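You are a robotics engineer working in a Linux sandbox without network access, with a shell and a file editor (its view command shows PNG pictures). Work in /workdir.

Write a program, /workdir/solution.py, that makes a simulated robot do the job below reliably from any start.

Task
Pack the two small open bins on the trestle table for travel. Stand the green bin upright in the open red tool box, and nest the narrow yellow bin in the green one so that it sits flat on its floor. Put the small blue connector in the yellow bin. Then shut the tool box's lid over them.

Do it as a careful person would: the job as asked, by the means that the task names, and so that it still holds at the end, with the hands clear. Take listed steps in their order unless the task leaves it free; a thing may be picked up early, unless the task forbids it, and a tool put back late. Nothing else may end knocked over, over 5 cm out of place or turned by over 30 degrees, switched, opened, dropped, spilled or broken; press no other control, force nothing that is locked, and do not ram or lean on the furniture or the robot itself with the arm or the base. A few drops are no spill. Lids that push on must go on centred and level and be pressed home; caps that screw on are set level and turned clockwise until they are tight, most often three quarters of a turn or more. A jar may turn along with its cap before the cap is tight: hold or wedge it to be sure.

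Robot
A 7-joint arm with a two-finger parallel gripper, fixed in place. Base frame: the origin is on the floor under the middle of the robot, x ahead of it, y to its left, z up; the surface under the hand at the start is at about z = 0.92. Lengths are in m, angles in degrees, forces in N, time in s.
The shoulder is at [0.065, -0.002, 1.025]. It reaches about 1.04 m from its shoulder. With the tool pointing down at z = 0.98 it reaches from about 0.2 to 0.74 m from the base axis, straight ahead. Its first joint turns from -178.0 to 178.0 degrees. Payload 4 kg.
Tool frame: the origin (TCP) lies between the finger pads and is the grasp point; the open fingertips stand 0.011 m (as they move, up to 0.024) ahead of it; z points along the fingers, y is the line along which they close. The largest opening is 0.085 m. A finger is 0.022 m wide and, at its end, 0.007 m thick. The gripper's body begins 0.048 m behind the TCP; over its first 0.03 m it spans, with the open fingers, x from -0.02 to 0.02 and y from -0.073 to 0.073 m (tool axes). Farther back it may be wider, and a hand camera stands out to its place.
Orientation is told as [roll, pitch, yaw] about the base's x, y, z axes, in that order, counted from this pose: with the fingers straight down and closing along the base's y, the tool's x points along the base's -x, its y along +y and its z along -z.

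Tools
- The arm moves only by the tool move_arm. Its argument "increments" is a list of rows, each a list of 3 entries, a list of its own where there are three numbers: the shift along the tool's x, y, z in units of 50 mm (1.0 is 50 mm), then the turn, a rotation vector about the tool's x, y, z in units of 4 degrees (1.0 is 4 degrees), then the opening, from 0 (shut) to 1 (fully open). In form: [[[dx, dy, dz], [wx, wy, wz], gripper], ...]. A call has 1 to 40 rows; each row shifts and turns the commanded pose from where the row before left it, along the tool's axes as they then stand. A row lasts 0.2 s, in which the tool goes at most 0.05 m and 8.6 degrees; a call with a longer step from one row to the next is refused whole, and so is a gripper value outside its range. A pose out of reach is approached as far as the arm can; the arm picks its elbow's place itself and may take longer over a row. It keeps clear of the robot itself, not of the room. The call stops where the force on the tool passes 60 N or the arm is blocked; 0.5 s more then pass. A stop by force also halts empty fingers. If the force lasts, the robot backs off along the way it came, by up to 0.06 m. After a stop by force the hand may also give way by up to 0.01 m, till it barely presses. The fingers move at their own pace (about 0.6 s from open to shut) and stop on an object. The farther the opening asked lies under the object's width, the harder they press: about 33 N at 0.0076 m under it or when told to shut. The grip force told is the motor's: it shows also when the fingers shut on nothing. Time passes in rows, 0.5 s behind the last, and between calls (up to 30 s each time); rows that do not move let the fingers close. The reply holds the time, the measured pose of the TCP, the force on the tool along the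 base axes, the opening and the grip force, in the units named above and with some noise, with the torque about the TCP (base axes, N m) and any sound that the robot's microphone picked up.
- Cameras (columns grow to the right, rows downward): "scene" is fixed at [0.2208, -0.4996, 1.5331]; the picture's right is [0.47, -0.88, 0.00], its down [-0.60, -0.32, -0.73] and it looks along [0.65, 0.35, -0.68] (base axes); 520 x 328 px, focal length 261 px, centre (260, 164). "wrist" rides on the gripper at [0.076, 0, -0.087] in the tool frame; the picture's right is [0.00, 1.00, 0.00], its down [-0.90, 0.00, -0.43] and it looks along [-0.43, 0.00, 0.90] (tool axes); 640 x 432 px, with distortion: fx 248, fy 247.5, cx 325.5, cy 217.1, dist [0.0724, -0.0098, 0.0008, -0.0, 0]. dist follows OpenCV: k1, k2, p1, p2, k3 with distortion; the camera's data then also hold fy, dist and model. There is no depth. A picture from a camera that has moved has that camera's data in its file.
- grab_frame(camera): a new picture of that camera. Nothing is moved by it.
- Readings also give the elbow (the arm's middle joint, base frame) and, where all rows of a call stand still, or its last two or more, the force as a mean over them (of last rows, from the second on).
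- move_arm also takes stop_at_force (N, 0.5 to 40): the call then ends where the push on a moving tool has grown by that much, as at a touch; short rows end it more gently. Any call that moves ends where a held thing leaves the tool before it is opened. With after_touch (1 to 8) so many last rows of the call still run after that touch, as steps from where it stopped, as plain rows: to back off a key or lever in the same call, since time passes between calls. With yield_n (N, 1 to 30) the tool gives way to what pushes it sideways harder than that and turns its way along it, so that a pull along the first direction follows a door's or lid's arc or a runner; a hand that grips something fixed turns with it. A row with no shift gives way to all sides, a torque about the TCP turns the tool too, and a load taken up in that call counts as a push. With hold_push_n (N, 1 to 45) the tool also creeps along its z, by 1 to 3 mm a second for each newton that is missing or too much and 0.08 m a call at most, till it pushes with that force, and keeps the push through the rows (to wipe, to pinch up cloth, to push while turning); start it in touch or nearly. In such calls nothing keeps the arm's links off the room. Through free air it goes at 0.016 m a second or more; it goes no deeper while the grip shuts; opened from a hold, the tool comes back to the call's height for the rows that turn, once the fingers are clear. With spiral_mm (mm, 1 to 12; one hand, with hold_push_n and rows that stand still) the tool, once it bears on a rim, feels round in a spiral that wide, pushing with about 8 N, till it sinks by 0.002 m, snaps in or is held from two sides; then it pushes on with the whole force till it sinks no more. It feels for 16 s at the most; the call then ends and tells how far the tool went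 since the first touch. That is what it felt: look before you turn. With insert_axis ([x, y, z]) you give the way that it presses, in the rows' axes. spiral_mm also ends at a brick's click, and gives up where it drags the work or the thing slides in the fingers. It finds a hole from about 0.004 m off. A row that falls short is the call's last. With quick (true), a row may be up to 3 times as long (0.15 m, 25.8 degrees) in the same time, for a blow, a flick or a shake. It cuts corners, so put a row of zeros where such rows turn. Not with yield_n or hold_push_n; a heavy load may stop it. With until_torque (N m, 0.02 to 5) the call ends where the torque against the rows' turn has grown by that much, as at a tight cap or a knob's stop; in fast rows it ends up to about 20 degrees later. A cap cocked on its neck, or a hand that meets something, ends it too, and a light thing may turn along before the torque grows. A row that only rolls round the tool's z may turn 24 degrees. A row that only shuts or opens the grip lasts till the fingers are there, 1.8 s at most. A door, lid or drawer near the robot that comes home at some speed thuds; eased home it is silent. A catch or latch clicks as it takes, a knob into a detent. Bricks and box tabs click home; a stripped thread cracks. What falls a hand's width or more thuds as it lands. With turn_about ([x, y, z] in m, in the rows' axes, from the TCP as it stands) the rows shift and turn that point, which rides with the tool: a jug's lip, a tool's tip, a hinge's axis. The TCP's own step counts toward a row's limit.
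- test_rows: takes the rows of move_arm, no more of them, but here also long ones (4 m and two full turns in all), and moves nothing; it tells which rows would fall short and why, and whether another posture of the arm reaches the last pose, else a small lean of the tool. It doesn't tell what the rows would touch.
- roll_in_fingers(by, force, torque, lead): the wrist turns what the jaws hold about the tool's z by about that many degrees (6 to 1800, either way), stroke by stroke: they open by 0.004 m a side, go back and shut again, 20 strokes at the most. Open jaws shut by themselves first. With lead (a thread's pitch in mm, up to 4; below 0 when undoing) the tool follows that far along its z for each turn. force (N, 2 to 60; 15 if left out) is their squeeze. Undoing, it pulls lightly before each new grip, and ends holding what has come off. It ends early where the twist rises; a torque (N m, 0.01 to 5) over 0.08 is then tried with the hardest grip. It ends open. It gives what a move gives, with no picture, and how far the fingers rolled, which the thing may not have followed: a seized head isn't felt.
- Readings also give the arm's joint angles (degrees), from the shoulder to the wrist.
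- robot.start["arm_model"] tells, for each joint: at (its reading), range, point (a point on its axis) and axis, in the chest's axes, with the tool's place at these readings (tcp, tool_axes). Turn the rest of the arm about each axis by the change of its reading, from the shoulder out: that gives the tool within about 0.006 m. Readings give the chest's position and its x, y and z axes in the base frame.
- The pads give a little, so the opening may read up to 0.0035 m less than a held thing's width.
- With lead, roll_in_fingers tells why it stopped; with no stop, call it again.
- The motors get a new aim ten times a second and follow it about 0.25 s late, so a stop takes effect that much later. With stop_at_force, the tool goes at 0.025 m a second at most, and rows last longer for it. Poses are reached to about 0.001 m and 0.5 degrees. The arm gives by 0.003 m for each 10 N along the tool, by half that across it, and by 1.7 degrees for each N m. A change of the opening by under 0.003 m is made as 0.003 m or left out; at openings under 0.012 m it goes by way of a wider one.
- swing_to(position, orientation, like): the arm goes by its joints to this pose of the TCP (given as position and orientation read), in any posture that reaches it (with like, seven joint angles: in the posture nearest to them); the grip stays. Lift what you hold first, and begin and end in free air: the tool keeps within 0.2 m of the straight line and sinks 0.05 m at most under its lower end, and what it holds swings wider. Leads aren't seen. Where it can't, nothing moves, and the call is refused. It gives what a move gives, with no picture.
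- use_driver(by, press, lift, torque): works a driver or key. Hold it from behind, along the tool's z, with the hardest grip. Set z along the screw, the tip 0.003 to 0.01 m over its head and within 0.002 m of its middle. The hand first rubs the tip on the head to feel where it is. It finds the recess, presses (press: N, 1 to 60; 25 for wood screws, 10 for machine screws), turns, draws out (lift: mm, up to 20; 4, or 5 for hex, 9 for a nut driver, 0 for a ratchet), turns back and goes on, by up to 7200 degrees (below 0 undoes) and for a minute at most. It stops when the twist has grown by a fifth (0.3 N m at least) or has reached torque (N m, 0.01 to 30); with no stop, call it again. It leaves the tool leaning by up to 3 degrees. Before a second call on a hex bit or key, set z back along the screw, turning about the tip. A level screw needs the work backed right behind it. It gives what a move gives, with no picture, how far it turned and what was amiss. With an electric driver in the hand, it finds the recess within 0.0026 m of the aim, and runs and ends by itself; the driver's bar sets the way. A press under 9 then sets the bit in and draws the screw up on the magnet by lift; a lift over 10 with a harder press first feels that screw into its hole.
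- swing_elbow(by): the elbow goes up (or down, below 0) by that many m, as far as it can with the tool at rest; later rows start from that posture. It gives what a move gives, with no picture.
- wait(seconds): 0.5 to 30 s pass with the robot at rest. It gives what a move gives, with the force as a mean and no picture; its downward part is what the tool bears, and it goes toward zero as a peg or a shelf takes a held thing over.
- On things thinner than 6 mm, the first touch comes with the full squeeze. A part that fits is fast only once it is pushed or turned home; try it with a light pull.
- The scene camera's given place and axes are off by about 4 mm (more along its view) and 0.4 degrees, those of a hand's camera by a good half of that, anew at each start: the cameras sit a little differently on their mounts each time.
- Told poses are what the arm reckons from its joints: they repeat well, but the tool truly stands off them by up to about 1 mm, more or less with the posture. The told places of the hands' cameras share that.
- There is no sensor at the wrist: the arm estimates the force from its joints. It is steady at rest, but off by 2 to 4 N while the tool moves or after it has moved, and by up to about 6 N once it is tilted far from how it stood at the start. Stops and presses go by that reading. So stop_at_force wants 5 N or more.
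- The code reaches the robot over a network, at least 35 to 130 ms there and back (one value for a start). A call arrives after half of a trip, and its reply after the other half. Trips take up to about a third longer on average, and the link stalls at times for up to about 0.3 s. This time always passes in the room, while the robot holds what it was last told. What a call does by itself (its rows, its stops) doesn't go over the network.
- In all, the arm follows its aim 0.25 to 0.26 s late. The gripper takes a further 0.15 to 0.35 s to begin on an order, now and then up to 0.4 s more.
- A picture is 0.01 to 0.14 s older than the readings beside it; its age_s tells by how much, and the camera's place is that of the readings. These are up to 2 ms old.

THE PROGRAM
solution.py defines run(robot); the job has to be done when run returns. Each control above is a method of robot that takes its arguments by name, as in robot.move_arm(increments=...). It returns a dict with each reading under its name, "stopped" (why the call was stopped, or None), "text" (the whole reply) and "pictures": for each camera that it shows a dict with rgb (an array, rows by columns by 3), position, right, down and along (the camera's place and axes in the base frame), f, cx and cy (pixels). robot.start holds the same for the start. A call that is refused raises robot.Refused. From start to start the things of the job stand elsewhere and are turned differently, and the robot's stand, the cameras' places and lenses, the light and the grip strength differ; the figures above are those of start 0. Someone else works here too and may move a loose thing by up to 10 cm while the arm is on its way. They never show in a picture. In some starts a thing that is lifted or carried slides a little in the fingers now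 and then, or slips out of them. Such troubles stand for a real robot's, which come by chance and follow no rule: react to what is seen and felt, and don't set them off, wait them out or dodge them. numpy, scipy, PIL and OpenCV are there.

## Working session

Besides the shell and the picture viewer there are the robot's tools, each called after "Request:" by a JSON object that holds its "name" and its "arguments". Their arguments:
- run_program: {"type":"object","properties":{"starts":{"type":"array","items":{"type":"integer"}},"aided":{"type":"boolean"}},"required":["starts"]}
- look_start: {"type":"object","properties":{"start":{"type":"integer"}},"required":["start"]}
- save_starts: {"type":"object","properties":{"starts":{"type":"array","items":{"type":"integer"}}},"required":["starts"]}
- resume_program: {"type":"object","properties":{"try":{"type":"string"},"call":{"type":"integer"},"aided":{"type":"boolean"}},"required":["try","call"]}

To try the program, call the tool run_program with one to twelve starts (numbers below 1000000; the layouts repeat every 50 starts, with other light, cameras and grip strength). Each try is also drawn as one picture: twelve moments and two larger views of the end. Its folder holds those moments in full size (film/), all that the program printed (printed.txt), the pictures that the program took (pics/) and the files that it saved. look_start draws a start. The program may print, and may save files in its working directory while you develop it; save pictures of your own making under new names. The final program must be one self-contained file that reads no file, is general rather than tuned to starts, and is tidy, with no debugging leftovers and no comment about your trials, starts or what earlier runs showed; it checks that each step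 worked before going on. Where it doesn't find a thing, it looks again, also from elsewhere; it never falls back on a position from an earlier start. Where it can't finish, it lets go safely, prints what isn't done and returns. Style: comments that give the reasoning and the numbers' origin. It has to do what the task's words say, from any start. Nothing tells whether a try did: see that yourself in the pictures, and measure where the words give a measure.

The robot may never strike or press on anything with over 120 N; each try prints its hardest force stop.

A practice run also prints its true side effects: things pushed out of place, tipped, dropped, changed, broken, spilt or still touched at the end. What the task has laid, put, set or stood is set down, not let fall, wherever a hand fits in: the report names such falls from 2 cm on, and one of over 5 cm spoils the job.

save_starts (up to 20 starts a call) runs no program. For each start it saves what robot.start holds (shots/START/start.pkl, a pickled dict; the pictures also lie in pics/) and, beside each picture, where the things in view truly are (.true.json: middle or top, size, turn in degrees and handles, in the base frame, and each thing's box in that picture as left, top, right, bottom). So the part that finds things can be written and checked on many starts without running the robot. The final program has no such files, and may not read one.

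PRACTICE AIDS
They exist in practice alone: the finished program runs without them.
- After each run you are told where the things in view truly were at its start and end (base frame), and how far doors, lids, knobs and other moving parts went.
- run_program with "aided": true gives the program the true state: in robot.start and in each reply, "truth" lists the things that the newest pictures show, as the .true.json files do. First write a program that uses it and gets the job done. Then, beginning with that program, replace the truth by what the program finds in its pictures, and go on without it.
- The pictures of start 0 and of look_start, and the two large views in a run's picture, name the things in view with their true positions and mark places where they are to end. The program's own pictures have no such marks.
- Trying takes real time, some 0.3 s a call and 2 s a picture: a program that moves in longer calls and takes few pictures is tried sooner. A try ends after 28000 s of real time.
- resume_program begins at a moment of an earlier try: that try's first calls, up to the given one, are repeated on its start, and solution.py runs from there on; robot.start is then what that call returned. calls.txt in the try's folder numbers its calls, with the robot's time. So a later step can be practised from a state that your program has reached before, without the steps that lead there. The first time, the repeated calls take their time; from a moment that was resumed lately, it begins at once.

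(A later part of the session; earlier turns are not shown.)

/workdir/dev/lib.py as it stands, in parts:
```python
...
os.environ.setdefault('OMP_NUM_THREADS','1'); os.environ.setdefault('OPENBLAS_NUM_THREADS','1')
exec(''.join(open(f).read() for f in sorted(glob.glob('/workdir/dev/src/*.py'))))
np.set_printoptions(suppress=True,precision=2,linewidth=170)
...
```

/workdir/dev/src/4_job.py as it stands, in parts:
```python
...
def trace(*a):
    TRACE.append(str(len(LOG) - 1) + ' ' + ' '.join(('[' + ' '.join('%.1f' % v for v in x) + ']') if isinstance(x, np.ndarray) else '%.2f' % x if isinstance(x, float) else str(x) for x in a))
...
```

```bash
cd /workdir/dev; cat src/2_vision.py src/3_arm.py
```

```text
# -------------------------------------------------------------------- vision

OTHER, TABLE, RED, YELLOW, GREEN, BLUE, HIDDEN = range(7)


def classify(rgb):
    """Labels the pixels by their colour ratios, which hardly change with shade."""
    smooth = cv2.GaussianBlur(rgb, (0, 0), 0.8)
    # Colour casts are under 10 %, so the brightest nearly grey pixels are white.
    grey = smooth[(smooth.min(2) > 0.75 * smooth.max(2)) & (smooth.min(2) > 120)]
    white = np.full(3, 220.0)
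    if len(grey) > 2000:
        white = np.median(grey[grey.sum(1) >= np.median(grey.sum(1))], axis=0)
    level = smooth / white
    r, g, b = np.log(level + 0.03).transpose(2, 0, 1)    # 0.03 calms the grain in the dark
    redness, blueness = r - g, b - g
    # The limits lie about half way between grey and each thing's measured ratios.
    label = np.full(r.shape, OTHER, np.uint8)
    label[(np.hypot(redness, blueness) < 0.3) & (level.min(2) > 0.3)] = TABLE
    label[(redness > 0.7) & (np.abs(blueness) < 0.45)] = RED
    label[(redness > 0) & (blueness < -0.55)] = YELLOW
    label[(redness < -0.17) & (blueness < -0.1)] = GREEN
    label[(blueness > 0.4) & (redness > -0.9)] = BLUE
    return label


class Camera:
    """Holds a camera's mounting error: its true pose, seen from the told one."""

    def __init__(self):
        self.error = np.eye(4)


class View:
    """One picture, freed of lens distortion and labelled by colour."""

    def __init__(self, shot, camera):
        self.camera, self.wobble = camera, np.eye(4)
        self.focal = np.array([shot["f"], shot.get("fy", shot["f"])])
        self.centre = np.array([shot["cx"], shot["cy"]])
        axes = np.array([shot["right"], shot["down"], shot["along"]]).T
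        self.told = frame(shot["position"], Rotation.from_matrix(axes).as_matrix())
        lens = frame((*self.centre, 0), np.diag([*self.focal, 1]))[np.ix_((0, 1, 3), (0, 1, 3))]
        bend = np.array(shot.get("dist", np.zeros(5)), float)
        rgb = shot["rgb"].astype(np.float32)
        self.rgb = cv2.undistort(rgb, lens, bend)
        self.label = classify(self.rgb)
        self.hidden = cv2.undistort(np.ones_like(rgb[..., 0]), lens, bend) < 0.99
        self.hide(self.hidden)

    @property
    def pose(self):
        return self.told @ self.camera.error @ self.wobble

    def hide(self, mask):
        self.label[mask] = HIDDEN
        # Edges are searched for some pixels around, so they keep further off.
        self.hidden = cv2.dilate((self.label == HIDDEN).astype(np.uint8), np.ones((7, 7))) > 0

    def pixels(self, local):
        return local[:, :2] / np.maximum(local[:, 2:], 1e-3) * self.focal + self.centre

    def lookup(self, image, pixels, outside):
        column, row = np.rint(pixels).astype(int).T
        inside = (column >= 0) & (column < image.shape[1]) & (row >= 0) & (row < image.shape[0])
        values = np.full(len(pixels), outside, image.dtype)
        values[inside] = image[row[inside], column[inside]]
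        return values

    def cover(self, outlines, pose):
        """The pixels that convex bodies cover, as a window and a mask within it."""
        relative = inv(self.pose) @ pose
        hulls = []
        for outline in outlines:
            local = apply(relative, outline)
            local = local[local[:, 2] > 0.01]
            if len(local) > 2:
                hulls.append(cv2.convexHull(self.pixels(local).astype(np.float32))[:, 0])
        spread = np.vstack(hulls) if hulls else np.zeros((1, 2))
        size = self.label.shape[::-1]
        low = np.clip(spread.min(0), 0, size).astype(int)
        high = np.clip(spread.max(0) + 2, low, size).astype(int)
        mask = np.zeros((high - low)[::-1], np.uint8)
        for hull in hulls if mask.size else ():
            cv2.fillConvexPoly(mask, np.rint((hull - low) * 8).astype(np.int32), 1, shift=3)
        return (slice(low[1], high[1]), slice(low[0], high[0])), mask

    def hide_body(self, outlines, pose):
        window, mask = self.cover(outlines, pose)
        whole = np.zeros(self.label.shape, np.uint8)
        whole[window] = mask
        self.hide(cv2.dilate(whole, np.ones((7, 7))) > 0)

    def blobs(self, thing, height):
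        """Where patches of the thing's colour and of about its size lie at a height."""
        mask = cv2.morphologyEx((self.label == thing.colour).astype(np.uint8),
                                cv2.MORPH_CLOSE, np.ones((5, 5)))
        _, _, stats, centres = cv2.connectedComponentsWithStats(mask)
        eye = self.pose[:3, 3]
        for k in 1 + np.argsort(-stats[1:, cv2.CC_STAT_AREA])[:12]:
            ray = self.pose[:3, :3] @ np.append((centres[k] - self.centre) / self.focal, 1)
            if ray[2] < -0.15 and stats[k, cv2.CC_STAT_AREA] >= 12:
                depth = (height - eye[2]) / ray[2]
                area = stats[k, cv2.CC_STAT_AREA] * (depth / self.focal[0]) ** 2
                # It may be mostly hidden, or show its sides as well as its top.
                if 0.08 < area / np.prod(np.sort(thing.shape.size)[1:]) < 5:
                    yield eye + depth * ray


def colour_score(views, colour, outlines):
    """A function of the pose: own colour under the silhouette counts for it, bare
    table against it, and other colours, which may stand in front, a little against."""
    worth = np.full(HIDDEN + 1, -0.3, np.float32)
    worth[[colour, TABLE, HIDDEN]] = 1, -1, 0
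    maps = [worth[view.label] for view in views]

    def score(pose):
        covers = (view.cover(outlines, pose) for view in views)
        return sum(float((m[window] * mask).sum()) for m, (window, mask) in zip(maps, covers))
    return score


def climb(score, pose, moves, scales):
    """Hill climbing along some moves (twists in the thing's frame), in shrinking steps."""
    best = score(pose)
    for scale in scales:
        steps = [twist(sign * scale * move) for move in moves for sign in (1, -1)]
        for _ in range(20):
            value, step = max(((score(pose @ s), s) for s in steps), key=lambda pair: pair[0])
            if value <= best:
                break
            best, pose = value, pose @ step
    return best, pose


def find_edges(view, thing, others, reach):
    """Looks up to reach pixels to both sides of each visible model edge for the real
    one. Only two kinds of edge show in any light: the silhouette, and the border of
    an upward face, which is lit better than what lies beside it. Returns the model
    points, the pixels found, the edge normals, their weights and the weight of all
    the points that were looked for."""
    shape, relative = thing.shape, inv(view.pose) @ thing.pose
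    eye = inv(relative)[:3, 3]
    local = apply(relative, shape.points)
    hidden = view.lookup(view.hidden, view.pixels(local), True)
    keep = np.flatnonzero(shape.true_edge & (local[:, 2] > 0.02) & ~hidden)
    for body in (thing, *others):
        to_body = inv(body.pose) @ thing.pose
        rays = (shape.points[keep] - eye) @ to_body[:3, :3].T
        free = body.shape.cast(apply(to_body, eye), rays)[0]
        keep = keep[free > 1 - (0.3 if body is thing else 2) * MM / norm(rays, axis=1)]
    points, rays = shape.points[keep], shape.points[keep] - eye
    pixels = view.pixels(local[keep])

    # What the rays one pixel to either side meet tells the kind of edge.
    aside = np.cross(rays, shape.directions[keep])
    aside *= (norm(rays, axis=1) / (norm(aside, axis=1) + 1e-12) / view.focal[0])[:, None]
    (depth_a, face_a), (depth_b, face_b) = shape.cast(eye, rays + aside), shape.cast(eye, rays - aside)
    solid_a, solid_b = np.isfinite(depth_a), np.isfinite(depth_b)
    top_a = (face_a @ thing.pose[2, :3] > 0.9) & (np.abs(depth_a - 1) < 0.03)
    top_b = (face_b @ thing.pose[2, :3] > 0.9) & (np.abs(depth_b - 1) < 0.03)
    rim = solid_a != solid_b
    use = rim | (solid_a & solid_b & (top_a != top_b) & (thing.colour != BLUE))    # the connector's top is black
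    outward = aside * np.where(np.where(rim, solid_a, top_a), -1, 1)[:, None]
    points, pixels, outward, rim = points[use], pixels[use], outward[use], rim[use]
    if not len(points):
        return points, pixels, pixels, np.zeros(0), 0
    along = view.pixels(apply(relative, points + shape.spacing * shape.directions[keep][use])) - pixels
    weights = np.minimum(norm(along, axis=1) / 5, 1)    # points under 5 pixels apart share their pixels
    along /= norm(along, axis=1)[:, None] + 1e-12
    normals = along[:, ::-1] * (-1, 1)
    normals *= np.sign(((view.pixels(apply(relative, points + outward)) - pixels) * normals).sum(1))[:, None]

    # Colour profiles across the edge in half pixels, averaged along it against grain.
    offsets = np.arange(-reach - 1.5, reach + 1.51, 0.5)
    across = pixels[:, None] + offsets[:, None] * normals[:, None]
    profile = np.mean([cv2.remap(view.rgb, (across + k * along[:, None]).astype(np.float32), None,
                                 cv2.INTER_LINEAR, borderMode=cv2.BORDER_REPLICATE)
                       for k in range(-2, 3)], axis=0)
    change, offsets = profile[:, 3:] - profile[:, :-3], (offsets[3:] + offsets[:-3]) / 2
    strength = np.where(rim[:, None], norm(change, axis=2), np.maximum(-change.sum(2) / 3 ** 0.5, 0))
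    crest = (strength[:, 1:-1] >= strength[:, :-2]) & (strength[:, 1:-1] > strength[:, 2:])
    best = 1 + (crest * strength[:, 1:-1] * np.exp(-0.5 * (offsets[1:-1] / reach) ** 2)).argmax(1)
    before, peak, after = (strength[np.arange(len(best)), best + k] for k in (-1, 0, 1))
    offset = offsets[best] + 0.25 * (before - after) / np.minimum(before - 2 * peak + after, -1e-6)
    found = pixels + offset.clip(-2 * reach, 2 * reach)[:, None] * normals
    # A step of 6 grey levels is well above the averaged grain. Just inside it must
    # lie the thing's own colour or deep shade, which rules out its neighbours' edges.
    inside = [view.lookup(view.label, found - k * normals, HIDDEN) for k in (2, 4)]
    good = (peak > 6) & crest.any(1)
    good &= (inside[0] == thing.colour) | (inside[1] == thing.colour) | (inside[1] == OTHER)
    return points[good], found[good], normals[good], weights[good], weights.sum()


def freedom(shifts_mm, turns, about=np.zeros(3)):
    """How far a fit may move a thing along and about its own axes, as twists."""
    spins = np.diag(np.radians(turns))
    moves = np.vstack([np.hstack([np.diag(shifts_mm) * MM, np.zeros((3, 3))]),
                       np.hstack([np.cross(about, spins), spins])])
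    return moves[norm(moves, axis=1) > 0]


def sliding(pose):
    """The freedom of a thing that rests on something level, whichever way up it is."""
    return freedom((20, 20, 0.3), (0, 0, 10)) @ np.kron(np.eye(2), pose[:3, :3])


LOOSE = freedom((20, 20, 20), (10, 10, 10))
HINGED = freedom((0, 0, 0), (10, 0, 0))
MOUNT_PLAY = freedom((3, 3, 4), (0.3, 0.3, 0.3))          # the stated error of the hand's camera
ARM_PLAY = freedom((0.6, 0.6, 0.6), (0.1, 0.1, 0.1))      # and of the arm, which differs with its posture


def refine(views, moves, scenery, camera=None, reaches=(8, 5, 3, 2, 2)):
    """Fits things ({thing: its freedom}) to the edges in the views, by robust least
    squares. Several views may each wobble a little to agree; given a camera, its
    mounting error is fitted too. Returns for each thing the share and the number
    of its visible edge points that end within a pixel of a real edge."""
    things = list(moves)
    bases = {**moves, "mount": MOUNT_PLAY * bool(camera), **dict.fromkeys(views, ARM_PLAY * (len(views) > 1))}
    ends = np.cumsum([len(basis) for basis in bases.values()])
    spans = {key: slice(end - len(bases[key]), end) for key, end in zip(bases, ends)}
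    starts, mount = [thing.pose for thing in things], camera and camera.error
    state = np.zeros(ends[-1])

    def update():
        steps = {key: twist(state[spans[key]] @ bases[key]) for key in bases}
        for thing, start in zip(things, starts):
            thing.pose = start @ steps[thing]
        for view in views:
            view.wobble = steps[view]
        if camera:
            camera.error = mount @ steps["mount"]

    update()
    for reach in reaches:
        matches = [(thing, view, find_edges(view, thing, [t for t in scenery if t is not thing], reach))
                   for thing in things for view in views]
        for _ in range(3):
            normal, pull = np.eye(len(state)), -state
            hits, tried = dict.fromkeys(things, 0), dict.fromkeys(things, 1)
            for thing, view, (points, found, normals, weights, total) in matches:
                relative = inv(view.pose) @ thing.pose
                local = apply(relative, points)
                miss = ((view.pixels(local) - found) * normals).sum(1)
                slope = normals * view.focal / local[:, 2:]
                slope = np.column_stack([slope, -(slope * local[:, :2]).sum(1) / local[:, 2]])
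                own = slope @ relative[:3, :3]
                rows = np.zeros((len(points), len(state)))
                rows[:, spans[thing]] = np.hstack([own, np.cross(points, own)]) @ bases[thing].T
                for key in ("mount", view):
                    rows[:, spans[key]] = -np.hstack([slope, np.cross(local, slope)]) @ bases[key].T
                # Neighbouring points err alike, so each counts as if good to only 1.5 pixels.
                weight = weights / 1.5 ** 2 / (1 + (4 * miss / reach) ** 2)
                normal += rows.T @ (rows * weight[:, None])
                pull -= rows.T @ (weight * miss)
                hits[thing] += weights[np.abs(miss) < 1].sum()
                tried[thing] += total
            state += np.linalg.solve(normal, pull)
            update()
    return {thing: (hits[thing] / tried[thing], hits[thing]) for thing in things}


def rough_poses(views, thing, level_at, lying=np.eye(4), outlines=None):
    """Poses on a level surface that explain the thing's colour in the views, best
    first. level_at tells that surface's height at a place."""
    shape = thing.shape
    score = colour_score(views, thing.colour, outlines or [shape.outline])
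    bottom = apply(lying, shape.corners)[:, 2].min()
    middle = apply(lying, shape.middle)
    lying = frame((-middle[0], -middle[1], -bottom)) @ lying
    seeds = []
    for place in (p for view in views for p in view.blobs(thing, TABLE_TOP + middle[2] - bottom)):
        if norm(place[:2]) < 1 and all(norm(place - seed) > shape.size[0] / 4 for seed in seeds):
            seeds.append(place)

    def level_score(pose):
        return score(pose @ lying)

    moves = freedom(np.array([1, 1, 0]) * shape.size[0] / 8 / MM, (0, 0, 10))
    tries = [climb(level_score, frame((*seed[:2], level_at(seed))) @ turn(Z, yaw), moves[:2], (1,))
             for seed in seeds for yaw in range(0, 360, 30)]
    tries = [climb(level_score, raised(pose, level_at(pose[:3, 3]) - pose[2, 3]), moves, (1, 0.4, 0.15))
             for _, pose in sorted(tries, key=lambda pair: -pair[0])[:4]]
    poses = []
    for value, pose in sorted(tries, key=lambda pair: -pair[0]):
        if value > 0 and not any(close(pose @ lying, other, 0.01, 10) for other in poses):
            poses.append(pose @ lying)
    return poses

# ----------------------------------------------------------------------- arm

# From robot.start["arm_model"]: the shoulder, and the links from there to the TCP.
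SHOULDER = np.array([0.06, 0, 1.025])
UPPER_ARM, FOREARM, WRIST = 0.4208, 0.3143, 0.3095
FULL_OPENING = 0.085
LIGHT_TOUCH, FIRM_TOUCH = 6, 10     # N; the force reading drifts by up to 4 N in motion
FINGERS_DOWN = np.diag([-1.0, 1.0, -1.0])


def bearing(place):
    return heading(np.subtract(place, SHOULDER))


def tool_pose(place, spin, lean=np.zeros(3)):
    """Spin is the yaw counted from the arm's own bearing. With the elbow straight up
    the last joint stands at spin - 180, so a spin that stays between 0 and 360 never
    runs into that joint's stops. Lean (a rotation vector) then tips the tool."""
    yaw = Rotation.from_euler("z", spin + bearing(place), degrees=True)
    return frame(place, (Rotation.from_rotvec(lean, degrees=True) * yaw).as_matrix() @ FINGERS_DOWN)


def tool_parts(pose):
    """The place, spin and lean of a tool pose."""
    lean = unit(np.cross(-Z, pose[:3, 2])) * angle_between(-Z, pose[:3, 2])
    yaw = heading(-Rotation.from_rotvec(-lean, degrees=True).apply(pose[:3, 0]))
    return pose[:3, 3], (yaw - bearing(pose[:3, 3])) % 360, lean


def outward_axis(place):
    """A turn about this axis points the fingers away from the robot, which adds reach."""
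    return apply(turn(Z, bearing(place)), -Y)


def reachable(pose):
    """Keeps the elbow bent by 24 degrees (it won't straighten past 21) and the
    other joints some degrees off their stops."""
    wrist = pose[:3, 3] - WRIST * pose[:3, 2] - SHOULDER
    span = norm(wrist)
    if not (0.27 < span < UPPER_ARM + FOREARM - 0.0155 and 15 < tool_parts(pose)[1] < 345):
        return False
    along = wrist / span
    up = Z - along * along[2]
    part = (UPPER_ARM ** 2 - FOREARM ** 2 + span ** 2) / (2 * span)
    elbow = part * along + np.sqrt(UPPER_ARM ** 2 - part ** 2) * up / norm(up)
    return angle_between(wrist - elbow, pose[:3, 2]) < 114


def within_reach(pose, about=None, axis=None):
    """The pose, leaned outward as little as the arm needs; about the TCP if not told."""
    about = pose[:3, 3] if about is None else about
    axis = outward_axis(about) if axis is None else axis * np.sign(axis @ outward_axis(about))
    leaned = (turn(axis, degrees, about) @ pose for degrees in np.arange(0, 40, 0.5))
    return next(filter(reachable, leaned), pose)


def backed(pose, distance):
    """The tool drawn back along its fingers."""
    return within_reach(pose @ frame(-distance * Z))


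class Arm:
    """Moves the tool through poses. Rows count from the commanded pose, which the
    readings miss by up to a millimetre, so that pose is kept here as the aim."""

    def __init__(self, robot):
        self.robot = robot
        self.opening = FULL_OPENING
        self.note(robot.start)
        self.aim = self.pose

    def note(self, reply):
        axes = Rotation.from_euler("xyz", reply["orientation"], degrees=True).as_matrix()
        self.pose = frame(reply["position"], axes @ FINGERS_DOWN)
        self.width = reply["grip_width"]
        self.stopped = (reply.get("stopped") or "").split(";")[0].split(": ")[-1]

    def row(self, start, end):
        step = inv(start) @ end
        return [(step[:3, 3] / 0.05).tolist(), (rotation_vector(step) / 4).tolist(),
                self.opening / FULL_OPENING]

    def run(self, goals, pace, **options):
        """Goes through the goals, at most pace m a row, till something stops it."""
        poses = [self.aim]
        for goal in goals:
            start, end = tool_parts(poses[-1]), tool_parts(goal)
            # A degree moves the far end of a held bin by 3 mm; 7.5 keeps under a row's limit.
            degrees = abs(end[1] - start[1]) + abs(bearing(end[0]) - bearing(start[0])) + norm(end[2] - start[2])
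            count = int(max(norm(end[0] - start[0]) / pace, degrees / min(pace / 0.003, 7.5))) + 1
            poses += [tool_pose(*(a + (b - a) * k / count for a, b in zip(start, end)))
                      for k in range(1, count + 1)]
        for first in range(0, len(poses) - 1, 40):
            part = poses[first:first + 41]
            self.note(self.robot.move_arm(increments=[self.row(a, b) for a, b in zip(part, part[1:])], **options))
            self.aim = self.pose if self.stopped else part[-1]
            if self.stopped:
                return

    def go(self, *goals, pace=0.035):
        """A move through free air. A stop leaves the commanded pose known only to
        some mm; that shows here, as a miss that stays, and is made good."""
        for _ in range(2):
            self.run(goals, pace)
            if self.stopped:
                raise Setback(self.stopped)
            if not close(self.pose, self.aim, 0.002, 0.7):
                self.note(self.robot.wait(seconds=0.5))     # after a brisk move it is still settling
            if close(self.pose, self.aim, 0.003, 1.5):
                return
            self.aim, goals = self.pose, goals[-1:]
        raise Setback("the arm fell short of its aim")

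    def feel(self, *goals, pace=0.005, touch=FIRM_TOUCH):
        """A move between the things; it ends at a push of touch N, and tells if it did not."""
        self.run(goals, pace, stop_at_force=touch)
        return not self.stopped

    def grip(self, opening):
        self.opening = opening
        self.note(self.robot.move_arm(increments=[self.row(self.aim, self.aim)] * 2))

    def swing(self, goal):
        """Goes to a fingers-down pose by the joints, into the posture with the elbow straight up."""
        place, spin, _ = tool_parts(goal)
        self.note(self.robot.swing_to(position=place.tolist(), orientation=[0, 0, spin + bearing(place)],
                                      like=[bearing(place), 5, 0, 85, 0, 90, spin - 180]))
        self.aim = goal if close(self.pose, goal, 0.004, 2) else self.pose
```

```bash
cd /workdir/dev; head -c 28000 src/4_job.py
```

```text
# ----------------------------------------------------------------------- job

CRUISE = 1.11           # TCP height at which the empty hand passes 0.08 m over the box
LOOK_HEIGHT = 1.17      # about as high as the wrist can hold the fingers straight down
PINCH_DEPTH = 0.024     # two thirds of a pad, and the knuckles stay over the box's rim
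TRIES = 6

# The lid's way down, as rows of: its angle; the hand's lean; the finger that bears
# on it (1 upper, -1 lower); the edge that it bears on, as mm from the hinge and mm
# over the rim; how far the fingertip reaches past that edge. The hinge's friction
# holds the lid down to about 60 degrees, so the upper finger pulls it by its tab.
# From there it sinks by itself, and the lower finger bears it: first under its rim,
# then under the tab, where the finger is not trapped when the lid is shut.
LID_WAY = ((100, 55, 1, 218, 30, 18), (80, 48, 1, 218, 30, 20), (60, 42, 1, 218, 30, 22),
           (45, 42, -1, 202, 2, 14), (14, 45, -1, 202, 2, 12), (6, 45, -1, 218, 22, 14),
           (-1.5, 45, -1, 218, 22, 14))
LID_OPENING = 0.06      # spans the lid's 39 mm at every lean of that table
TAB_X = -0.033

#DEV
TRACE = []
def trace(*a):
    TRACE.append(str(len(LOG) - 1) + ' ' + ' '.join(('[' + ' '.join('%.1f' % v for v in x) + ']') if isinstance(x, np.ndarray) else '%.2f' % x if isinstance(x, float) else str(x) for x in a))
def show(T):
    return np.r_[T[:3, 3] * 1000, rotation_vector(T)].round(1)
def versus(thing):
    for t in next((r[2] for r in LOG[::-1] if r[0] in ('grab_frame', 'start'))).get('truth') or []:
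        n = t['name']
        if n == 'parts bin': n = 'green bin' if sorted(t['size'])[1] > 0.1 else 'yellow bin'
        if {'battery connector': 'blue connector'}.get(n, n) == thing.name and thing.pose is not None:
            c = thing.middle + (thing.pose[:3, 1] * 0.0016 if 'box' in n else 0)
            return 'err [%.1f %.1f %.1f] yaw %.1f tilt %.1f/%d' % (*((c - t['centre']) * 1000), (heading(thing.pose[:3, 0]) - t['yaw'] + 180) % 360 - 180, angle_between(thing.pose[:3, 2], Z), t['tilt'])
    return ''
#END


class Job:
    def __init__(self, robot):
        self.robot, self.arm, self.camera = robot, Arm(robot), Camera()
        self.box = Thing("red tool box", RED, tool_box(), BOX_FLOOR)
        self.lid = Thing("lid", RED, box_lid())
        self.green = Thing("green bin", GREEN, parts_bin(98, 75, 80, ledge_from=-45, front=44), BIN_FLOOR)
        self.yellow = Thing("yellow bin", YELLOW, parts_bin(83, 35, 55, ledge_from=-21, front=30.5), BIN_FLOOR)
        self.plug = Thing("blue connector", BLUE, connector())
        self.things = (self.box, self.lid, self.green, self.yellow, self.plug)
        self.lid_angle = LID_OPEN
        self.views = []         # pictures from above, which also show where there is room
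        self.failed_grasps = []
        self.held = None
        self.hold = None        # the held thing's pose, seen from the arm's aim
        self.picked_at = None
        self.trail = []         # the way back out from between the things

    def scenery(self, *but):
        return [thing for thing in self.things if thing.pose is not None and thing not in but]

    def level_under(self, thing, place):
        """What the thing would stand on at a place: a larger one's floor, or the table."""
        return max((other.pose[2, 3] + other.floor for other in self.scenery(self.held)
                    if other.floor and other.shape.size[0] > thing.shape.size[0]
                    and other.tilt < 1 and other.encloses(place)), default=TABLE_TOP)

    def yard(self, height, aside=0.04, ahead=0.28):
        """The place in front of the box where the hand turns: a held bin sweeps 0.18 m
        around it, so it lies that far from the box's front wall."""
        return np.append(apply(self.box.pose, np.array([aside, -ahead, 0]))[:2], height)

    # ---- seeing

    def view_of(self, shot):
        view = View(shot, self.camera)
        view.hide_body(hand(round(self.arm.width / MM)).edges[:-3], self.arm.pose)
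        return view

    def look(self):
        if self.held:
            self.held.pose = self.arm.aim @ self.hold
        return self.view_of(self.robot.grab_frame(camera="wrist")["pictures"]["wrist"])

    def look_around(self, place, spins):
        views = []
        for spin in spins:
            self.arm.go(within_reach(tool_pose(place, spin)))
            views.append(self.look())
            if self.held:
                views[-1].hide_body([self.held.shape.outline], self.held.pose)
        return views

    def look_down(self):
        """Two pictures between wide open fingers, 0.07 m apart for depth."""
        self.arm.grip(FULL_OPENING)
        view, (place, spin, _) = self.look(), tool_parts(self.arm.aim)
        return [view] + self.look_around(place + apply(turn(Z, bearing(place)), -0.07 * X), [spin])

    def fit(self, thing, views, guesses, moves=None, least=0.45):
        """Fits a thing from each guess and takes the pose that has most edges met and
        fewest missed. If none meets the least share, it keeps its pose. A right fit
        misses only edges in deep shade; one that is a cm off misses most."""
        before, fits = thing.pose, []
        for guess in guesses:
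            thing.pose = guess
            share, hits = refine(views, {thing: sliding(guess) if moves is None else moves}, self.scenery())[thing]
            trace('fit', thing.name[:6], share, int(hits), show(inv(guess) @ thing.pose), versus(thing))
            if share >= least and hits >= 8:
                fits.append((hits * (2 - 0.8 / share), thing.pose))
        thing.pose = max(fits, key=lambda pair: pair[0])[1] if fits else before
        return bool(fits)

    def track(self, thing, views, moves=None, least=0.45):
        """Refits a thing from where it was, and from where its colour draws it."""
        steps = sliding(thing.pose) if moves is None else moves
        score = colour_score(views, thing.colour, [thing.shape.outline])
        drawn = climb(score, thing.pose, steps, (0.4, 0.15))[1]
        guesses = [thing.pose] if close(drawn, thing.pose, 0.008, 4) else [thing.pose, drawn]
        return self.fit(thing, views, guesses, moves, least)

    def level_out(self, thing, views):
        """A free fit errs by up to 4 mm and 3 degrees, and nothing here is thin enough
        to prop a thing by so little. So one found nearly flat is refitted as flat."""
        k = np.abs(thing.pose[2, :3]).argmax()
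        up = thing.pose[:3, k] * np.sign(thing.pose[2, k])
        flat = turn(unit(np.cross(up, Z)), angle_between(up, Z), thing.middle) @ thing.pose
        flat = raised(flat, self.level_under(thing, thing.middle) - thing.heights(flat)[0])
        if close(flat, thing.pose, 0.007, 5):
            thing.pose = flat
            self.fit(thing, views, [flat])

    def search(self, thing, views):
        """Finds a thing anew. The colours can't tell its two ends apart, the edges can."""
        thing.pose = None
        poses = rough_poses(views, thing, functools.partial(self.level_under, thing))[:3]
        return self.fit(thing, views, [pose @ turn(Z, flip) for pose in poses for flip in (0, 180)])

    def place_box(self, pose):
        self.box.pose, self.lid.pose = pose, lid_at(pose, self.lid_angle)

    def find_box(self, views):
        outlines = [self.box.shape.outline, apply(lid_at(np.eye(4), self.lid_angle), self.lid.shape.outline)]
        poses = rough_poses(views, self.box, lambda _: TABLE_TOP, outlines=outlines)
        if poses:
            self.place_box(poses[0])
        return bool(poses)

    def survey(self):
        """Finds the box and the things, and the hand camera's mounting error with them:
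        that error turns with the hand while the things stay where they are."""
        pictures, place = self.robot.start["pictures"], np.append(self.arm.pose[:2, 3], LOOK_HEIGHT)
        views = [View(pictures["scene"], Camera()), self.view_of(pictures["wrist"])]
        self.arm.swing(tool_pose(place, 40))
        self.arm.opening = 0.024
        if not self.find_box(views) and not self.find_box(self.look_around(place, (270, 180, 110, 40))):
            raise Setback("the red tool box is nowhere to be seen")
        self.views = views[1:] + self.look_around(self.yard(LOOK_HEIGHT), (40, 110, 180, 270))
        self.find_box(self.views)
        refine(self.views, {self.box: sliding(self.box.pose)}, self.scenery(), self.camera, (10, 8, 5, 3, 2))
        self.place_box(self.box.pose)
        found = [self.box] + [thing for thing in (self.green, self.yellow) if self.search(thing, self.views)]
        fits = refine(self.views, {thing: sliding(thing.pose) for thing in found}, self.scenery(), self.camera)
        trace('survey', show(self.camera.error), np.array([f[0] * 100 for f in fits.values()]), versus(self.box))
        if fits[self.box][0] < 0.3:
            raise Setback("the red thing on the table doesn't fit the tool box")
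        self.place_box(self.box.pose)
        self.search(self.plug, self.views)

    def survey_again(self):
        """Checks everything from the yard; what is no longer seen there is looked for later."""
        spin = tool_parts(self.arm.aim)[1]
        self.travel(tool_pose(self.yard(LOOK_HEIGHT), spin))
        self.views = self.look_around(self.yard(LOOK_HEIGHT), (270, 180, 90) if spin > 180 else (90, 180, 270))
        before = self.box.pose
        guesses = [before, self.box.pose if self.find_box(self.views) else before]
        self.place_box(before)
        self.fit(self.box, self.views, guesses, least=0.3)
        self.place_box(self.box.pose)
        for thing in self.scenery(self.box, self.lid, self.held):
            if not self.track(thing, self.views):
                thing.pose = None

    def locate(self, thing):
        """Looks for a thing from where the hand is, then all round from the yard, from
        over the box's front and from beside the yard, on the side where the table is bare."""
        if self.held is None and self.search(thing, [self.look()]):
            return
        for aside, ahead in ((0.04, 0.28), (0.04, 0.13), (0.24, 0.23)):
            place = self.yard(LOOK_HEIGHT, aside, ahead)
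            self.travel(within_reach(tool_pose(place, 270)))
            views = self.look_around(place, (270, 180, 90))
            self.views += views
            if self.search(thing, views):
                return
        raise Setback(f"the {thing.name} is nowhere to be seen")

    # ---- moving about

    def safe_height(self):
        """The TCP's height at which what it holds passes 0.03 m over the box's rim."""
        if self.held is None:
            return CRUISE
        return self.box.heights()[1] + 0.03 + self.arm.aim[2, 3] - self.held.heights(self.arm.aim @ self.hold)[0]

    def travel(self, goal):
        """Goes up, across and down; wide turns are made in the yard."""
        (here, spin, lean), (there, new_spin, new_lean) = tool_parts(self.arm.aim), tool_parts(goal)
        height = max(here[2], there[2], self.safe_height())
        way = [tool_pose((*here[:2], height), spin, lean)]
        if abs(new_spin - spin) > 30:
            way += [tool_pose(self.yard(height), spin), tool_pose(self.yard(height), new_spin)]
        way += [tool_pose((*there[:2], height), new_spin, new_lean)]
        self.arm.go(*map(within_reach, way), goal)

    def creep(self, *goals, pace=0.005):
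        """A guarded move between the things, noted so that it can be undone."""
        for goal in goals:
            self.trail.append(self.arm.aim)
            if not self.arm.feel(goal, pace=pace):
                raise Setback(self.arm.stopped)

    def back_out(self):
        trail, self.trail = self.trail, []
        self.arm.feel(*reversed(trail))

    def clutter(self, points):
        """How many of the points may lie in something unknown: at least two pictures
        show them, and none of them against the table or one of the job's things."""
        labels = []
        for view in self.views:
            local = apply(inv(view.pose), points)
            labels.append(np.where(local[:, 2] > 0.02, view.lookup(view.label, view.pixels(local), HIDDEN), HIDDEN))
        labels = np.array(labels)
        return (((labels == OTHER).sum(0) >= 2) & np.isin(labels, (OTHER, HIDDEN)).all(0)).sum()

    def roomiest(self, options, obstacles):
        """The best of some (tool pose, opening, cost). A cost of 1 weighs as much as
        1 mm less room, and room beyond 8 mm, twice the errors, is worth nothing more."""
        best = (-np.inf, None, None)
        for pose, opening, cost in sorted(options, key=lambda option: option[2]):
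            if reachable(pose) and 8 - cost > best[0]:
                shape = hand(round(opening / MM))
                way = [backed(pose, distance) for distance in (0, 0.02, 0.04)]
                room = min(clearance(shape, p, obstacles, 0.008) for p in way) / MM
                if room > 1 and apply(pose, shape.corners)[:, 2].min() > TABLE_TOP + 0.002:
                    worth = room - cost - 0.1 * self.clutter(apply(pose, shape.points))
                    if worth > best[0]: note = np.array([room, cost, self.clutter(apply(pose, shape.points)), tool_parts(pose)[1], norm(tool_parts(pose)[2])])  #DEV
                    best = max(best, (worth, pose, opening), key=lambda option: option[0])
        if best[1] is None:
            raise Setback("there is no room for the hand")
        trace('roomiest room/cost/clutter/spin/lean', note, best[2] * 1000)
        return best[1:]

    # ---- taking hold

    def wall_grasps(self, thing):
        """Pinches of a bin's tall wall, best at its middle, where the bin hangs level."""
        top = thing.shape.corners.max(0)
        for along, depth, opening, yaw in itertools.product(
                (0, 0.015, -0.015), (PINCH_DEPTH, 0.016), (0.024, 0.014), (0, 180)):
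            tcp = (along, top[1] - WALL / 2, top[2] - depth + fingertip(WALL))
            pose = thing.pose @ frame(tcp, FINGERS_DOWN) @ turn(Z, yaw)
            cost = (abs(along) / 4 + (PINCH_DEPTH - depth) / 3 + (0.024 - opening) / 5) / MM
            yield pose, opening, cost + abs(tool_parts(pose)[1] - 180) / 180

    def plug_grasps(self, thing):
        """Grips across the connector, best across its flat sides and from straight
        above, with the fingertips 4 mm over what it stands on."""
        tips = np.append(thing.middle[:2], thing.heights()[0] + 0.004)
        level_axes = [k for k in range(3) if abs(thing.pose[2, k]) < 0.6]
        for k, yaw, lean, play in itertools.product(level_axes, (90, -90), (0, 15, -15, 30, -30), (0.016, 0.008)):
            width = thing.shape.size[k]
            pose = frame(tips) @ turn(Z, heading(thing.pose[:3, k]) + yaw) @ frame(axes=FINGERS_DOWN)
            # Leaning lowers a corner of the 22 mm wide fingertips.
            pose = raised(pose @ turn(Y, lean), 0.011 * abs(np.sin(np.radians(lean))))
            pose = within_reach(pose @ frame(-fingertip(width) * Z), tips)
            cost = 2 * (k != 1) + abs(lean) / 8 + (0.016 - play) / MM / 4
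            yield pose, width + play, cost + abs(tool_parts(pose)[1] - 180) / 180

    def approach(self, thing):
        """Brings the open fingers just over the thing and returns the grasp. Someone
        may move the thing meanwhile, so two pictures in a row have to agree."""
        for _ in range(TRIES):
            options = self.plug_grasps(thing) if thing is self.plug else self.wall_grasps(thing)
            options = [(pose, opening, cost + 6 * sum(close(pose, f, 0.008, 10) for f in self.failed_grasps))
                       for pose, opening, cost in options]
            grasp, self.arm.opening = self.roomiest(options, self.scenery(*[self.plug] * (thing is self.plug)))
            on_thing, planned = inv(thing.pose) @ grasp, thing.pose
            ready = backed(grasp, PINCH_DEPTH + 0.016)
            self.travel(within_reach(raised(ready, max(CRUISE - ready[2, 3], 0.03))))
            if not self.track(thing, [self.look()]):
                self.locate(thing)
            elif close(thing.pose, planned, 0.008, 10):
                planned = thing.pose
                self.arm.go(backed(planned @ on_thing, PINCH_DEPTH + 0.016), pace=0.015)
                if self.track(thing, [self.look()]) and close(thing.pose, planned, 0.004, 6):
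                    return thing.pose @ on_thing
        raise Setback(f"the {thing.name} is not where it was a moment before")

    def pick(self, thing):
        """Grips the thing, unless it is held already, and lifts it a little to see that it comes."""
        if self.held is not thing:
            if self.held:
                self.put_back()
            grasp, opening = self.approach(thing), self.arm.opening
            self.failed_grasps.append(grasp)
            self.creep(grasp)
            self.arm.grip(0)
            trace('grip', self.arm.width * 1000)
            thinnest, thickest = (0.01, 0.028) if thing is self.plug else (WALL / 2, 2 * WALL)
            width = self.arm.width
            if not thinnest < width < thickest:
                self.arm.grip(opening)
                raise Setback(f"the fingers shut to {width / MM:.0f} mm, not on the {thing.name}")
            self.held, self.hold, self.picked_at = thing, inv(self.arm.aim) @ thing.pose, self.arm.aim
            self.trail = []
            self.failed_grasps.pop()
            self.arm.go(within_reach(raised(self.arm.aim, 0.015)), pace=0.008)
        self.check_hold()

    def check_hold(self):
        """Measures how a bin lies in the fingers and returns the picture. Flat pads keep
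        it square, so it can only slide and swivel in their plane. The connector is
        mostly hidden there; it is small enough to be set down by touch however it lies."""
        thing, view = self.held, self.look()
        if self.arm.width < WALL / 2:
            raise Setback(f"the {thing.name} has slipped out")
        if thing is not self.plug:
            moves = freedom((10, 0.7, 10), (0, 10, 0.5), about=apply(inv(self.hold), 0.012 * Z))
            if not self.fit(thing, [view], [thing.pose], moves, least=0.7):
                if not self.track(thing, [view], moves, least=0.55):
                    self.put_back()
                    raise Setback(f"the {thing.name} couldn't be measured in the fingers")
            self.hold = inv(self.arm.aim) @ thing.pose
            trace('hold', show(self.hold), self.arm.width * 1000)
        return view

    # ---- putting down

    def holding_at(self, pose):
        """The tool pose that holds the thing at a pose, leaned about its foot if need be."""
        tool = pose @ inv(self.hold)
        foot = apply(pose, apply(inv(pose), tool[:3, 3]) * (1, 1, 0))
        return within_reach(tool, foot, pose[:3, 0])

    def release(self, opening):
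        """Opens the fingers, draws them out, and measures where the thing has ended up."""
        thing = self.held
        thing.pose, self.held, self.trail = self.arm.aim @ self.hold, None, []
        self.arm.grip(opening)
        self.arm.feel(backed(self.arm.aim, 0.03))
        self.arm.go(within_reach(raised(self.arm.aim, max(CRUISE - self.arm.aim[2, 3], 0))), pace=0.02)
        views = self.look_down()
        if thing is not self.plug and self.fit(thing, views, [thing.pose], LOOSE):
            self.level_out(thing, views)
        else:
            self.search(thing, views)

    def touch_down(self, tool, pace):
        """Goes on till the thing touches, at most to 6 mm below where that is due."""
        self.trail.append(self.arm.aim)
        self.arm.feel(raised(tool, -0.006), pace=pace, touch=LIGHT_TOUCH)
        trace('set down', (self.arm.pose[2, 3] - tool[2, 3]) * 1000, self.arm.stopped)
        if self.arm.width < WALL / 2:
            raise Setback(f"the {self.held.name} has slipped out")

    def set_down(self, tool, last):
        """A stop takes 0.25 s, so the last bit is slow enough to keep the touch light."""
        self.creep(within_reach(raised(tool, last)))
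        self.touch_down(tool, pace=0.001)
        if self.arm.pose[2, 3] > tool[2, 3] + last:
            raise Setback(f"the {self.held.name} has met something too early")

    def put_back(self):
        """Sets the held thing down where it was taken from, by touch alone."""
        self.back_out()
        if not close(self.arm.aim, self.picked_at, 0.03, 10):
            self.travel(within_reach(raised(self.picked_at, self.safe_height() - self.picked_at[2, 3])))
        self.touch_down(self.picked_at, pace=0.002)
        self.release(self.arm.width + 0.009)

    def steer(self, container, pose, tolerance):
        """Brings the held bin to a pose within a container. Both are measured in one
        picture, so that the camera's and the arm's errors drop out between them."""
        for _ in range(4):
            tool = self.holding_at(container.pose @ pose)
            wanted = inv(container.pose) @ tool @ self.hold
            trace('room', clearance(hand(4), tool, self.scenery(self.held)) * 1000)
            self.creep(tool)
            seen = self.fit(container, [self.check_hold()], [container.pose], freedom((3, 3, 0.1), (0, 0, 1)))
            if not seen and self.held.heights()[0] > container.heights()[1]:
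                raise Setback(f"the {container.name} is not where it was")
            miss = inv(wanted) @ inv(container.pose) @ self.held.pose
            trace('steer', show(miss))
            # Along the bin is where room is short; across and up 3 mm more will do.
            if abs(miss[0, 3]) < tolerance and close(miss, np.eye(4), tolerance + 0.003, 1.5):
                return
        raise Setback(f"the {self.held.name} doesn't follow the hand")

    def stand_green(self):
        # The tall wall faces the robot, the nearest grip for the arm, and the bin sits
        # 5 mm toward the hinge, which leaves 23 mm for the outer finger.
        seat = frame((0, 0.005, BOX_FLOOR)) @ turn(Z, 180)
        self.pick(self.green)
        self.travel(self.holding_at(self.box.pose @ raised(seat, 0.11)))
        self.steer(self.box, raised(seat, 0.1), 0.003)
        self.steer(self.box, raised(seat, 0.025), 0.003)
        self.set_down(self.holding_at(self.box.pose @ seat), last=0.008)
        self.release(0.013)

    def nest_yellow(self):
        """The green bin's ledges are 168 mm apart and the yellow one's span 166 mm, but
        below them it is only 163 mm long. So it goes in tipped by 5 degrees with its
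        ribbed end first, shifts that end under the ledge, and only then levels out."""
        across = -0.008     # keeps the outer knuckle off the green bin's tall wall

        def tipped(sunk):
            return frame((0, across, 0.078)) @ turn(Y, 5) @ frame((-0.0015, 0, -sunk))

        self.pick(self.yellow)
        self.travel(self.holding_at(self.green.pose @ tipped(-0.035)))
        self.steer(self.green, tipped(-0.02), 0.0007)
        self.steer(self.green, tipped(0.018), 0.0012)
        self.steer(self.green, tipped(0.052), 0.0015)
        way = [frame(0.004 * X) @ tipped(0.053), frame((0.003, across, 0.014))]
        self.creep(*(self.holding_at(self.green.pose @ pose) for pose in way), pace=0.003)
        self.steer(self.green, frame((0, across, 0.013)), 0.003)
        self.set_down(self.holding_at(self.green.pose @ frame((0, across, BIN_FLOOR))), last=0.008)
        self.release(0.013)

    def put_plug(self):
        self.pick(self.plug)
        foot = np.append(self.plug.middle[:2], self.plug.heights()[0])
        grip, opening = frame(-foot) @ self.arm.aim, self.arm.width + 0.009
        options = []
        for along, across, yaw in itertools.product((0, 0.02, -0.02), (0, 0.006, -0.006), range(0, 360, 15)):
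            spot = apply(self.yellow.pose, np.array([along, across, BIN_FLOOR]))
            upright = frame(spot) @ turn(Z, yaw + heading(self.yellow.pose[:3, 0]) - heading(grip[:3, 0])) @ grip
            pose = within_reach(upright, spot)
            options.append((pose, opening, abs(along) / 0.02 + abs(across) / 0.012
                            + angle_between(pose[:3, 2], upright[:3, 2]) / 4))
        tool, _ = self.roomiest(options, self.scenery(self.plug))
        in_bin = inv(self.yellow.pose) @ tool
        self.travel(within_reach(raised(backed(tool, 0.04), 0.07)))
        if not self.fit(self.yellow, [self.check_hold()], [self.yellow.pose]):
            raise Setback("the yellow bin is not where it was")
        tool = within_reach(self.yellow.pose @ in_bin)
        self.creep(backed(tool, 0.04))
        self.set_down(tool, last=0.02)
        self.release(opening)

    # ---- the lid

    def lid_grip(self, angle):
        """The tool pose that has the lid's front edge between its fingers at an angle."""
        leans, places = [], []
        for at, lean, finger, out, over, past in LID_WAY:
            tipped = turn(X, lean + at)[:3, :3]
            ahead, upward = tipped @ -Z, tipped @ Y
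            places.append(np.array([TAB_X, -out * MM, over * MM]) - finger * LID_OPENING / 2 * upward
                          + (past * MM - fingertip(LID_OPENING)) * ahead)
            leans.append(lean)
        *place, lean = (np.interp(-angle, [-row[0] for row in LID_WAY], column)
                        for column in (*np.transpose(places), leans))
        axes = (self.box.pose @ turn(X, lean) @ turn(Z, 180))[:3, :3] @ FINGERS_DOWN
        return frame(apply(lid_at(self.box.pose, angle), np.array(place)), axes)

    def measure_lid(self, views):
        score = colour_score(views, RED, [self.lid.shape.outline])
        likeliest = max(range(0, LID_OPEN + 1, 4), key=lambda angle: score(lid_at(self.box.pose, angle)))
        guesses = [lid_at(self.box.pose, angle) for angle in (self.lid_angle, likeliest)]
        self.lid.pose = guesses[1]
        self.fit(self.lid, views, guesses, HINGED, least=0.3)
        self.lid_angle = -rotation_vector(inv(self.box.pose) @ self.lid.pose)[0]
        trace('lid', likeliest, self.lid_angle)

    def shut_lid(self):
        self.arm.opening = LID_OPENING
        first = self.lid_grip(self.lid_angle)
        # The fingers come in along their own line, 8 mm clear of the tab.
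        first = frame(0.008 * first[:3, 1] * np.sign(first[2, 1])) @ first
        self.travel(tool_pose(self.yard(LOOK_HEIGHT), tool_parts(first)[1]))
        self.arm.go(first @ frame(-0.07 * Z))
        self.creep(first)
        angles = np.linspace(self.lid_angle, LID_WAY[-1][0], int(self.lid_angle / 2) + 2)
        # Bearing the lid takes only a few N, so only a jam passes 20 N.
        self.arm.feel(*map(self.lid_grip, angles), pace=0.008, touch=20)
        self.trail = []
        self.arm.go(self.arm.aim @ frame(-0.04 * Z), pace=0.008)
        self.lid_angle = 0
        self.arm.go(raised(self.arm.aim, 0.08))
        self.measure_lid(self.look_around(self.yard(LOOK_HEIGHT), (90, 30)))

    # ---- the whole job

    def stands_in(self, thing, container):
        if thing.pose is None or container.pose is None or thing is self.held:
            return False
        gap = thing.heights()[0] - container.pose[2, 3] - container.floor
        return container.encloses(thing.middle) and abs(gap) < 0.002 and (thing is self.plug or thing.tilt < 1)

    def to_do(self):
        """The steps that are still open, in order: a name, the thing to move and how."""
        placings = ((self.green, self.box, self.stand_green), (self.yellow, self.green, self.nest_yellow),
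                    (self.plug, self.yellow, self.put_plug))
        steps = [(f"the {thing.name} is not in the {container.name}", thing, step)
                 for thing, container, step in placings if not self.stands_in(thing, container)]
        return steps if self.lid_angle < 2 else steps + [("the lid is not shut", self.lid, self.shut_lid)]

    def recover(self):
        """Gets the hand out into free air. A thing that has slipped out must be found
        anew; after
```

```bash
cd /workdir/dev; tail -c +28001 src/4_job.py; cat build.sh; cat devwrap.py; cat sub.py
```

```text
 any other mishap, whatever was touched may stand elsewhere."""
        self.arm.grip(self.arm.opening)
        slipped = self.held is not None and self.arm.width < WALL / 2
        if slipped:
            self.held.pose, self.held = None, None
        self.back_out()
        self.survey_again()

    def pack(self):
        self.survey()
        upset = False
        for _ in range(4 * TRIES):
            try:
                if upset:
                    self.recover()
                    upset = False
                if not self.to_do():
                    return
                _, thing, step = self.to_do()[0]
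                self.locate(thing) if thing.pose is None else step()
            except Setback as setback:
                print(f"Trying again: {setback}.")
                trace('SETBACK', setback)
                upset = True

    def let_go(self):
        """Leaves nothing in the hand, and the hand clear of everything."""
        if self.held and self.arm.width >= WALL / 2:
            self.put_back()
        self.back_out()


def run(robot):
    job = Job(robot)
    for stage in (job.pack, job.let_go):
        try:
            stage()
        except (Setback, robot.Refused) as setback:
            print(f"Giving up: {setback}.")
    missing = [name for name, _, _ in job.to_do()]
    print("Not done: " + "; ".join(missing) + "." if missing else "Done.")
#!/bin/bash
cd /workdir/dev; cat src/*.py devwrap.py > ../solution.py; python -m pyflakes ../solution.py 2>/dev/null; python -c "import ast;ast.parse(open('/workdir/solution.py').read())"


# ---- development wrapper (not part of the final program)
import pickle as _pickle, traceback as _tb
_run = run
LOG = []
class _Spy:
    def __init__(s, r):
        s.r, s.start, s.Refused = r, r.start, r.Refused
        LOG.append(('start', {}, r.start))
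    def __getattr__(s, n):
        def f(**k):
            try:
                out = getattr(s.r, n)(**k)
            except Exception as e:
                LOG.append((n, k, {'refused': str(e)})); raise
            LOG.append((n, k, out)); return out
        return f
def run(robot):
    try:
        _run(_Spy(robot))
    except Exception:
        print(_tb.format_exc()[-900:])
    finally:
        _pickle.dump(LOG, open('log.pkl', 'wb'))
        if 'TRACE' in globals(): open('trace.txt', 'w').write('\n'.join(TRACE))
def sub(path, pairs):
    path='/workdir/dev/src/'+path
    s=open(path).read()
    for a,b in pairs:
        if isinstance(a,tuple):
            assert s.count(a[0])==1,(path,a,s.count(a[0]))
            i=s.index(a[0]); j=s.index(a[1],i) if a[1] else len(s); s=s[:i]+b+s[j:]
        else:
            assert s.count(a)==1,(path,a,s.count(a)); s=s.replace(a,b)
    open(path,'w').write(s)
```

```bash
cd /workdir/dev; cat > final.py <<'EOF'
import re,glob,ast
s=''.join(open(f).read() for f in sorted(glob.glob('/workdir/dev/src/*.py')))
s=re.sub(r'\n#DEV\n.*?#END\n','',s,flags=re.S)
s='\n'.join(l for l in s.split('\n') if not l.strip().startswith('trace(') and not l.rstrip().endswith('#DEV'))
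s=re.sub(r'([^\n])\n\n(# -{10})',r'\1\n\n\n\2',s)
ast.parse(s)
assert 'trace' not in s and 'DEV' not in s and 'truth' not in s
open('/workdir/solution.py','w').write(s)
print(len(s.split('\n')),'lines; longest',max(map(len,s.split('\n'))))
EOF
python final.py; python -m pyflakes ../solution.py; cat summ.py; cat replay.py; cat calls.py; ls ../runs | tail -20
```

```text
1204 lines; longest 116
from lib import *
import re
for d in sorted(glob.glob(f'/workdir/runs/{sys.argv[1]}_start*'),key=lambda s:int(s.split('start')[1])):
    L=pickle.load(open(d+'/log.pkl','rb')); T=open(d+'/trace.txt').read().split('\n'); th={}
    ev=[]
    for i,(n,k,r) in enumerate(L):
        new=truths(r)
        th.update(new)
    s=' '.join('%s z%.3f t%d'%(n[0],th[n]['centre'][2],th[n]['tilt']) for n in('green','yellow','plug') if n in th)
    if 'plug' in th and 'yellow' in th: s+=' d%.0f'%(1000*norm(np.subtract(th['plug']['centre'],th['yellow']['centre'])[:2]))
    print(d.split('/')[-1],s,'| down',' '.join(t.split()[3]+('*' if len(t.split())>4 else '') for t in T if ' set down' in t),'| room',' '.join('%.0f'%float(t.split()[2]) for t in T if t.split()[1]=='room'),'| rm',' '.join(t.split()[3][1:] for t in T if ' roomiest' in t),'| lid',[t.split()[3] for t in T if t.split()[1]=='lid'])
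    for t in T:
        if 'SETBACK' in t:
            i=int(t.split()[0]); j=max(k for k in range(i+1) if 'position' in L[k][2])
            print('    ',t,L[j][2]['position'],'t',L[j][2]['time'])
    for i,(n,k,r) in enumerate(L):
        if r.get('stopped') and 'left the tool' not in r['stopped'] and k.get('stop_at_force')!=6: print('     STOP',i,r['stopped'][:70],r['force'])
# replays a logged try through the current sources; records overlays at each look
from lib import *
import lib
class Diverged(Exception): pass
def replay(run,hook=None,check=True):
    L=pickle.load(open(f'/workdir/runs/{run}/log.pkl','rb')); lib.LOG=[L[0]]; lib.TRACE.clear()
    class R:
        start=L[0][2]; Refused=KeyError
        def __getattr__(s,n):
            def f(**k):
                i=len(lib.LOG)
                if hook and lib.LOG[-1][0]=='grab_frame': hook(i-1,J[0],V[-1])
                if n=='wait' and i<len(L) and L[i][0]!=n: return L[i-1][2]
                while n!='wait' and i<len(L) and L[i][0]=='wait': lib.LOG.append(L[i]); i+=1
                if i>=len(L) or L[i][0]!=n: raise Diverged(f'{i} {n}')
                lib.LOG.append(L[i]); return L[i][2]
            return f

    J=[];V=[]; oi=Job.__init__; ol=Job.look
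    def ni(s,r): oi(s,r); J.append(s)
    def nl(s): V.append(ol(s)); return V[-1]
    Job.__init__=ni; Job.look=nl
    try: lib.run(R())
    except (Diverged,Setback) as e: print('END',repr(e))
    finally: Job.__init__=oi; Job.look=ol
    return J[0],V,L
if __name__=='__main__':
    want=[int(a) for a in sys.argv[3:]]; ims=[]
    def hook(i,j,v):
        if i in want:
            im=overlay(v,j.things,float(sys.argv[2])); cv2.putText(im,str(i),(5,25),0,.8,(255,255,255),2); ims.append(im)
            if i==want[-1]: raise Diverged('done')
    replay(sys.argv[1],hook); grid(ims,2 if float(sys.argv[2])>1.1 else 3)
from lib import *
L=pickle.load(open(f'/workdir/runs/{sys.argv[1]}/log.pkl','rb'))
a,b=int(sys.argv[2]),int(sys.argv[3])
for i,(n,k,r) in list(enumerate(L))[a:b]:
    if 'position' in r: print(i,n,len(k.get('increments',[])),r['position'],r['orientation'],'F',r['force'],'w',r['grip_width'],'t',r['time'],r.get('stopped') or '',r['joint angles'] if len(sys.argv)>4 else '', r.get('sounds',r.get('sound','')))
    else:
        th=truths(r); print(i,n,r.get('refused',''),{n:(th[n]['centre'],th[n]['yaw'],th[n]['tilt']) for n in('green','yellow','plug') if n in th})
008_start2
008_start27
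008_start8
009_start1
010_start0
010_start2
010_start3
010_start8
011_start1
011_start10
011_start11
011_start12
011_start13
011_start3
011_start4
011_start5
011_start6
011_start7
011_start8
011_start9
python3.13: No module named pyflakes
```

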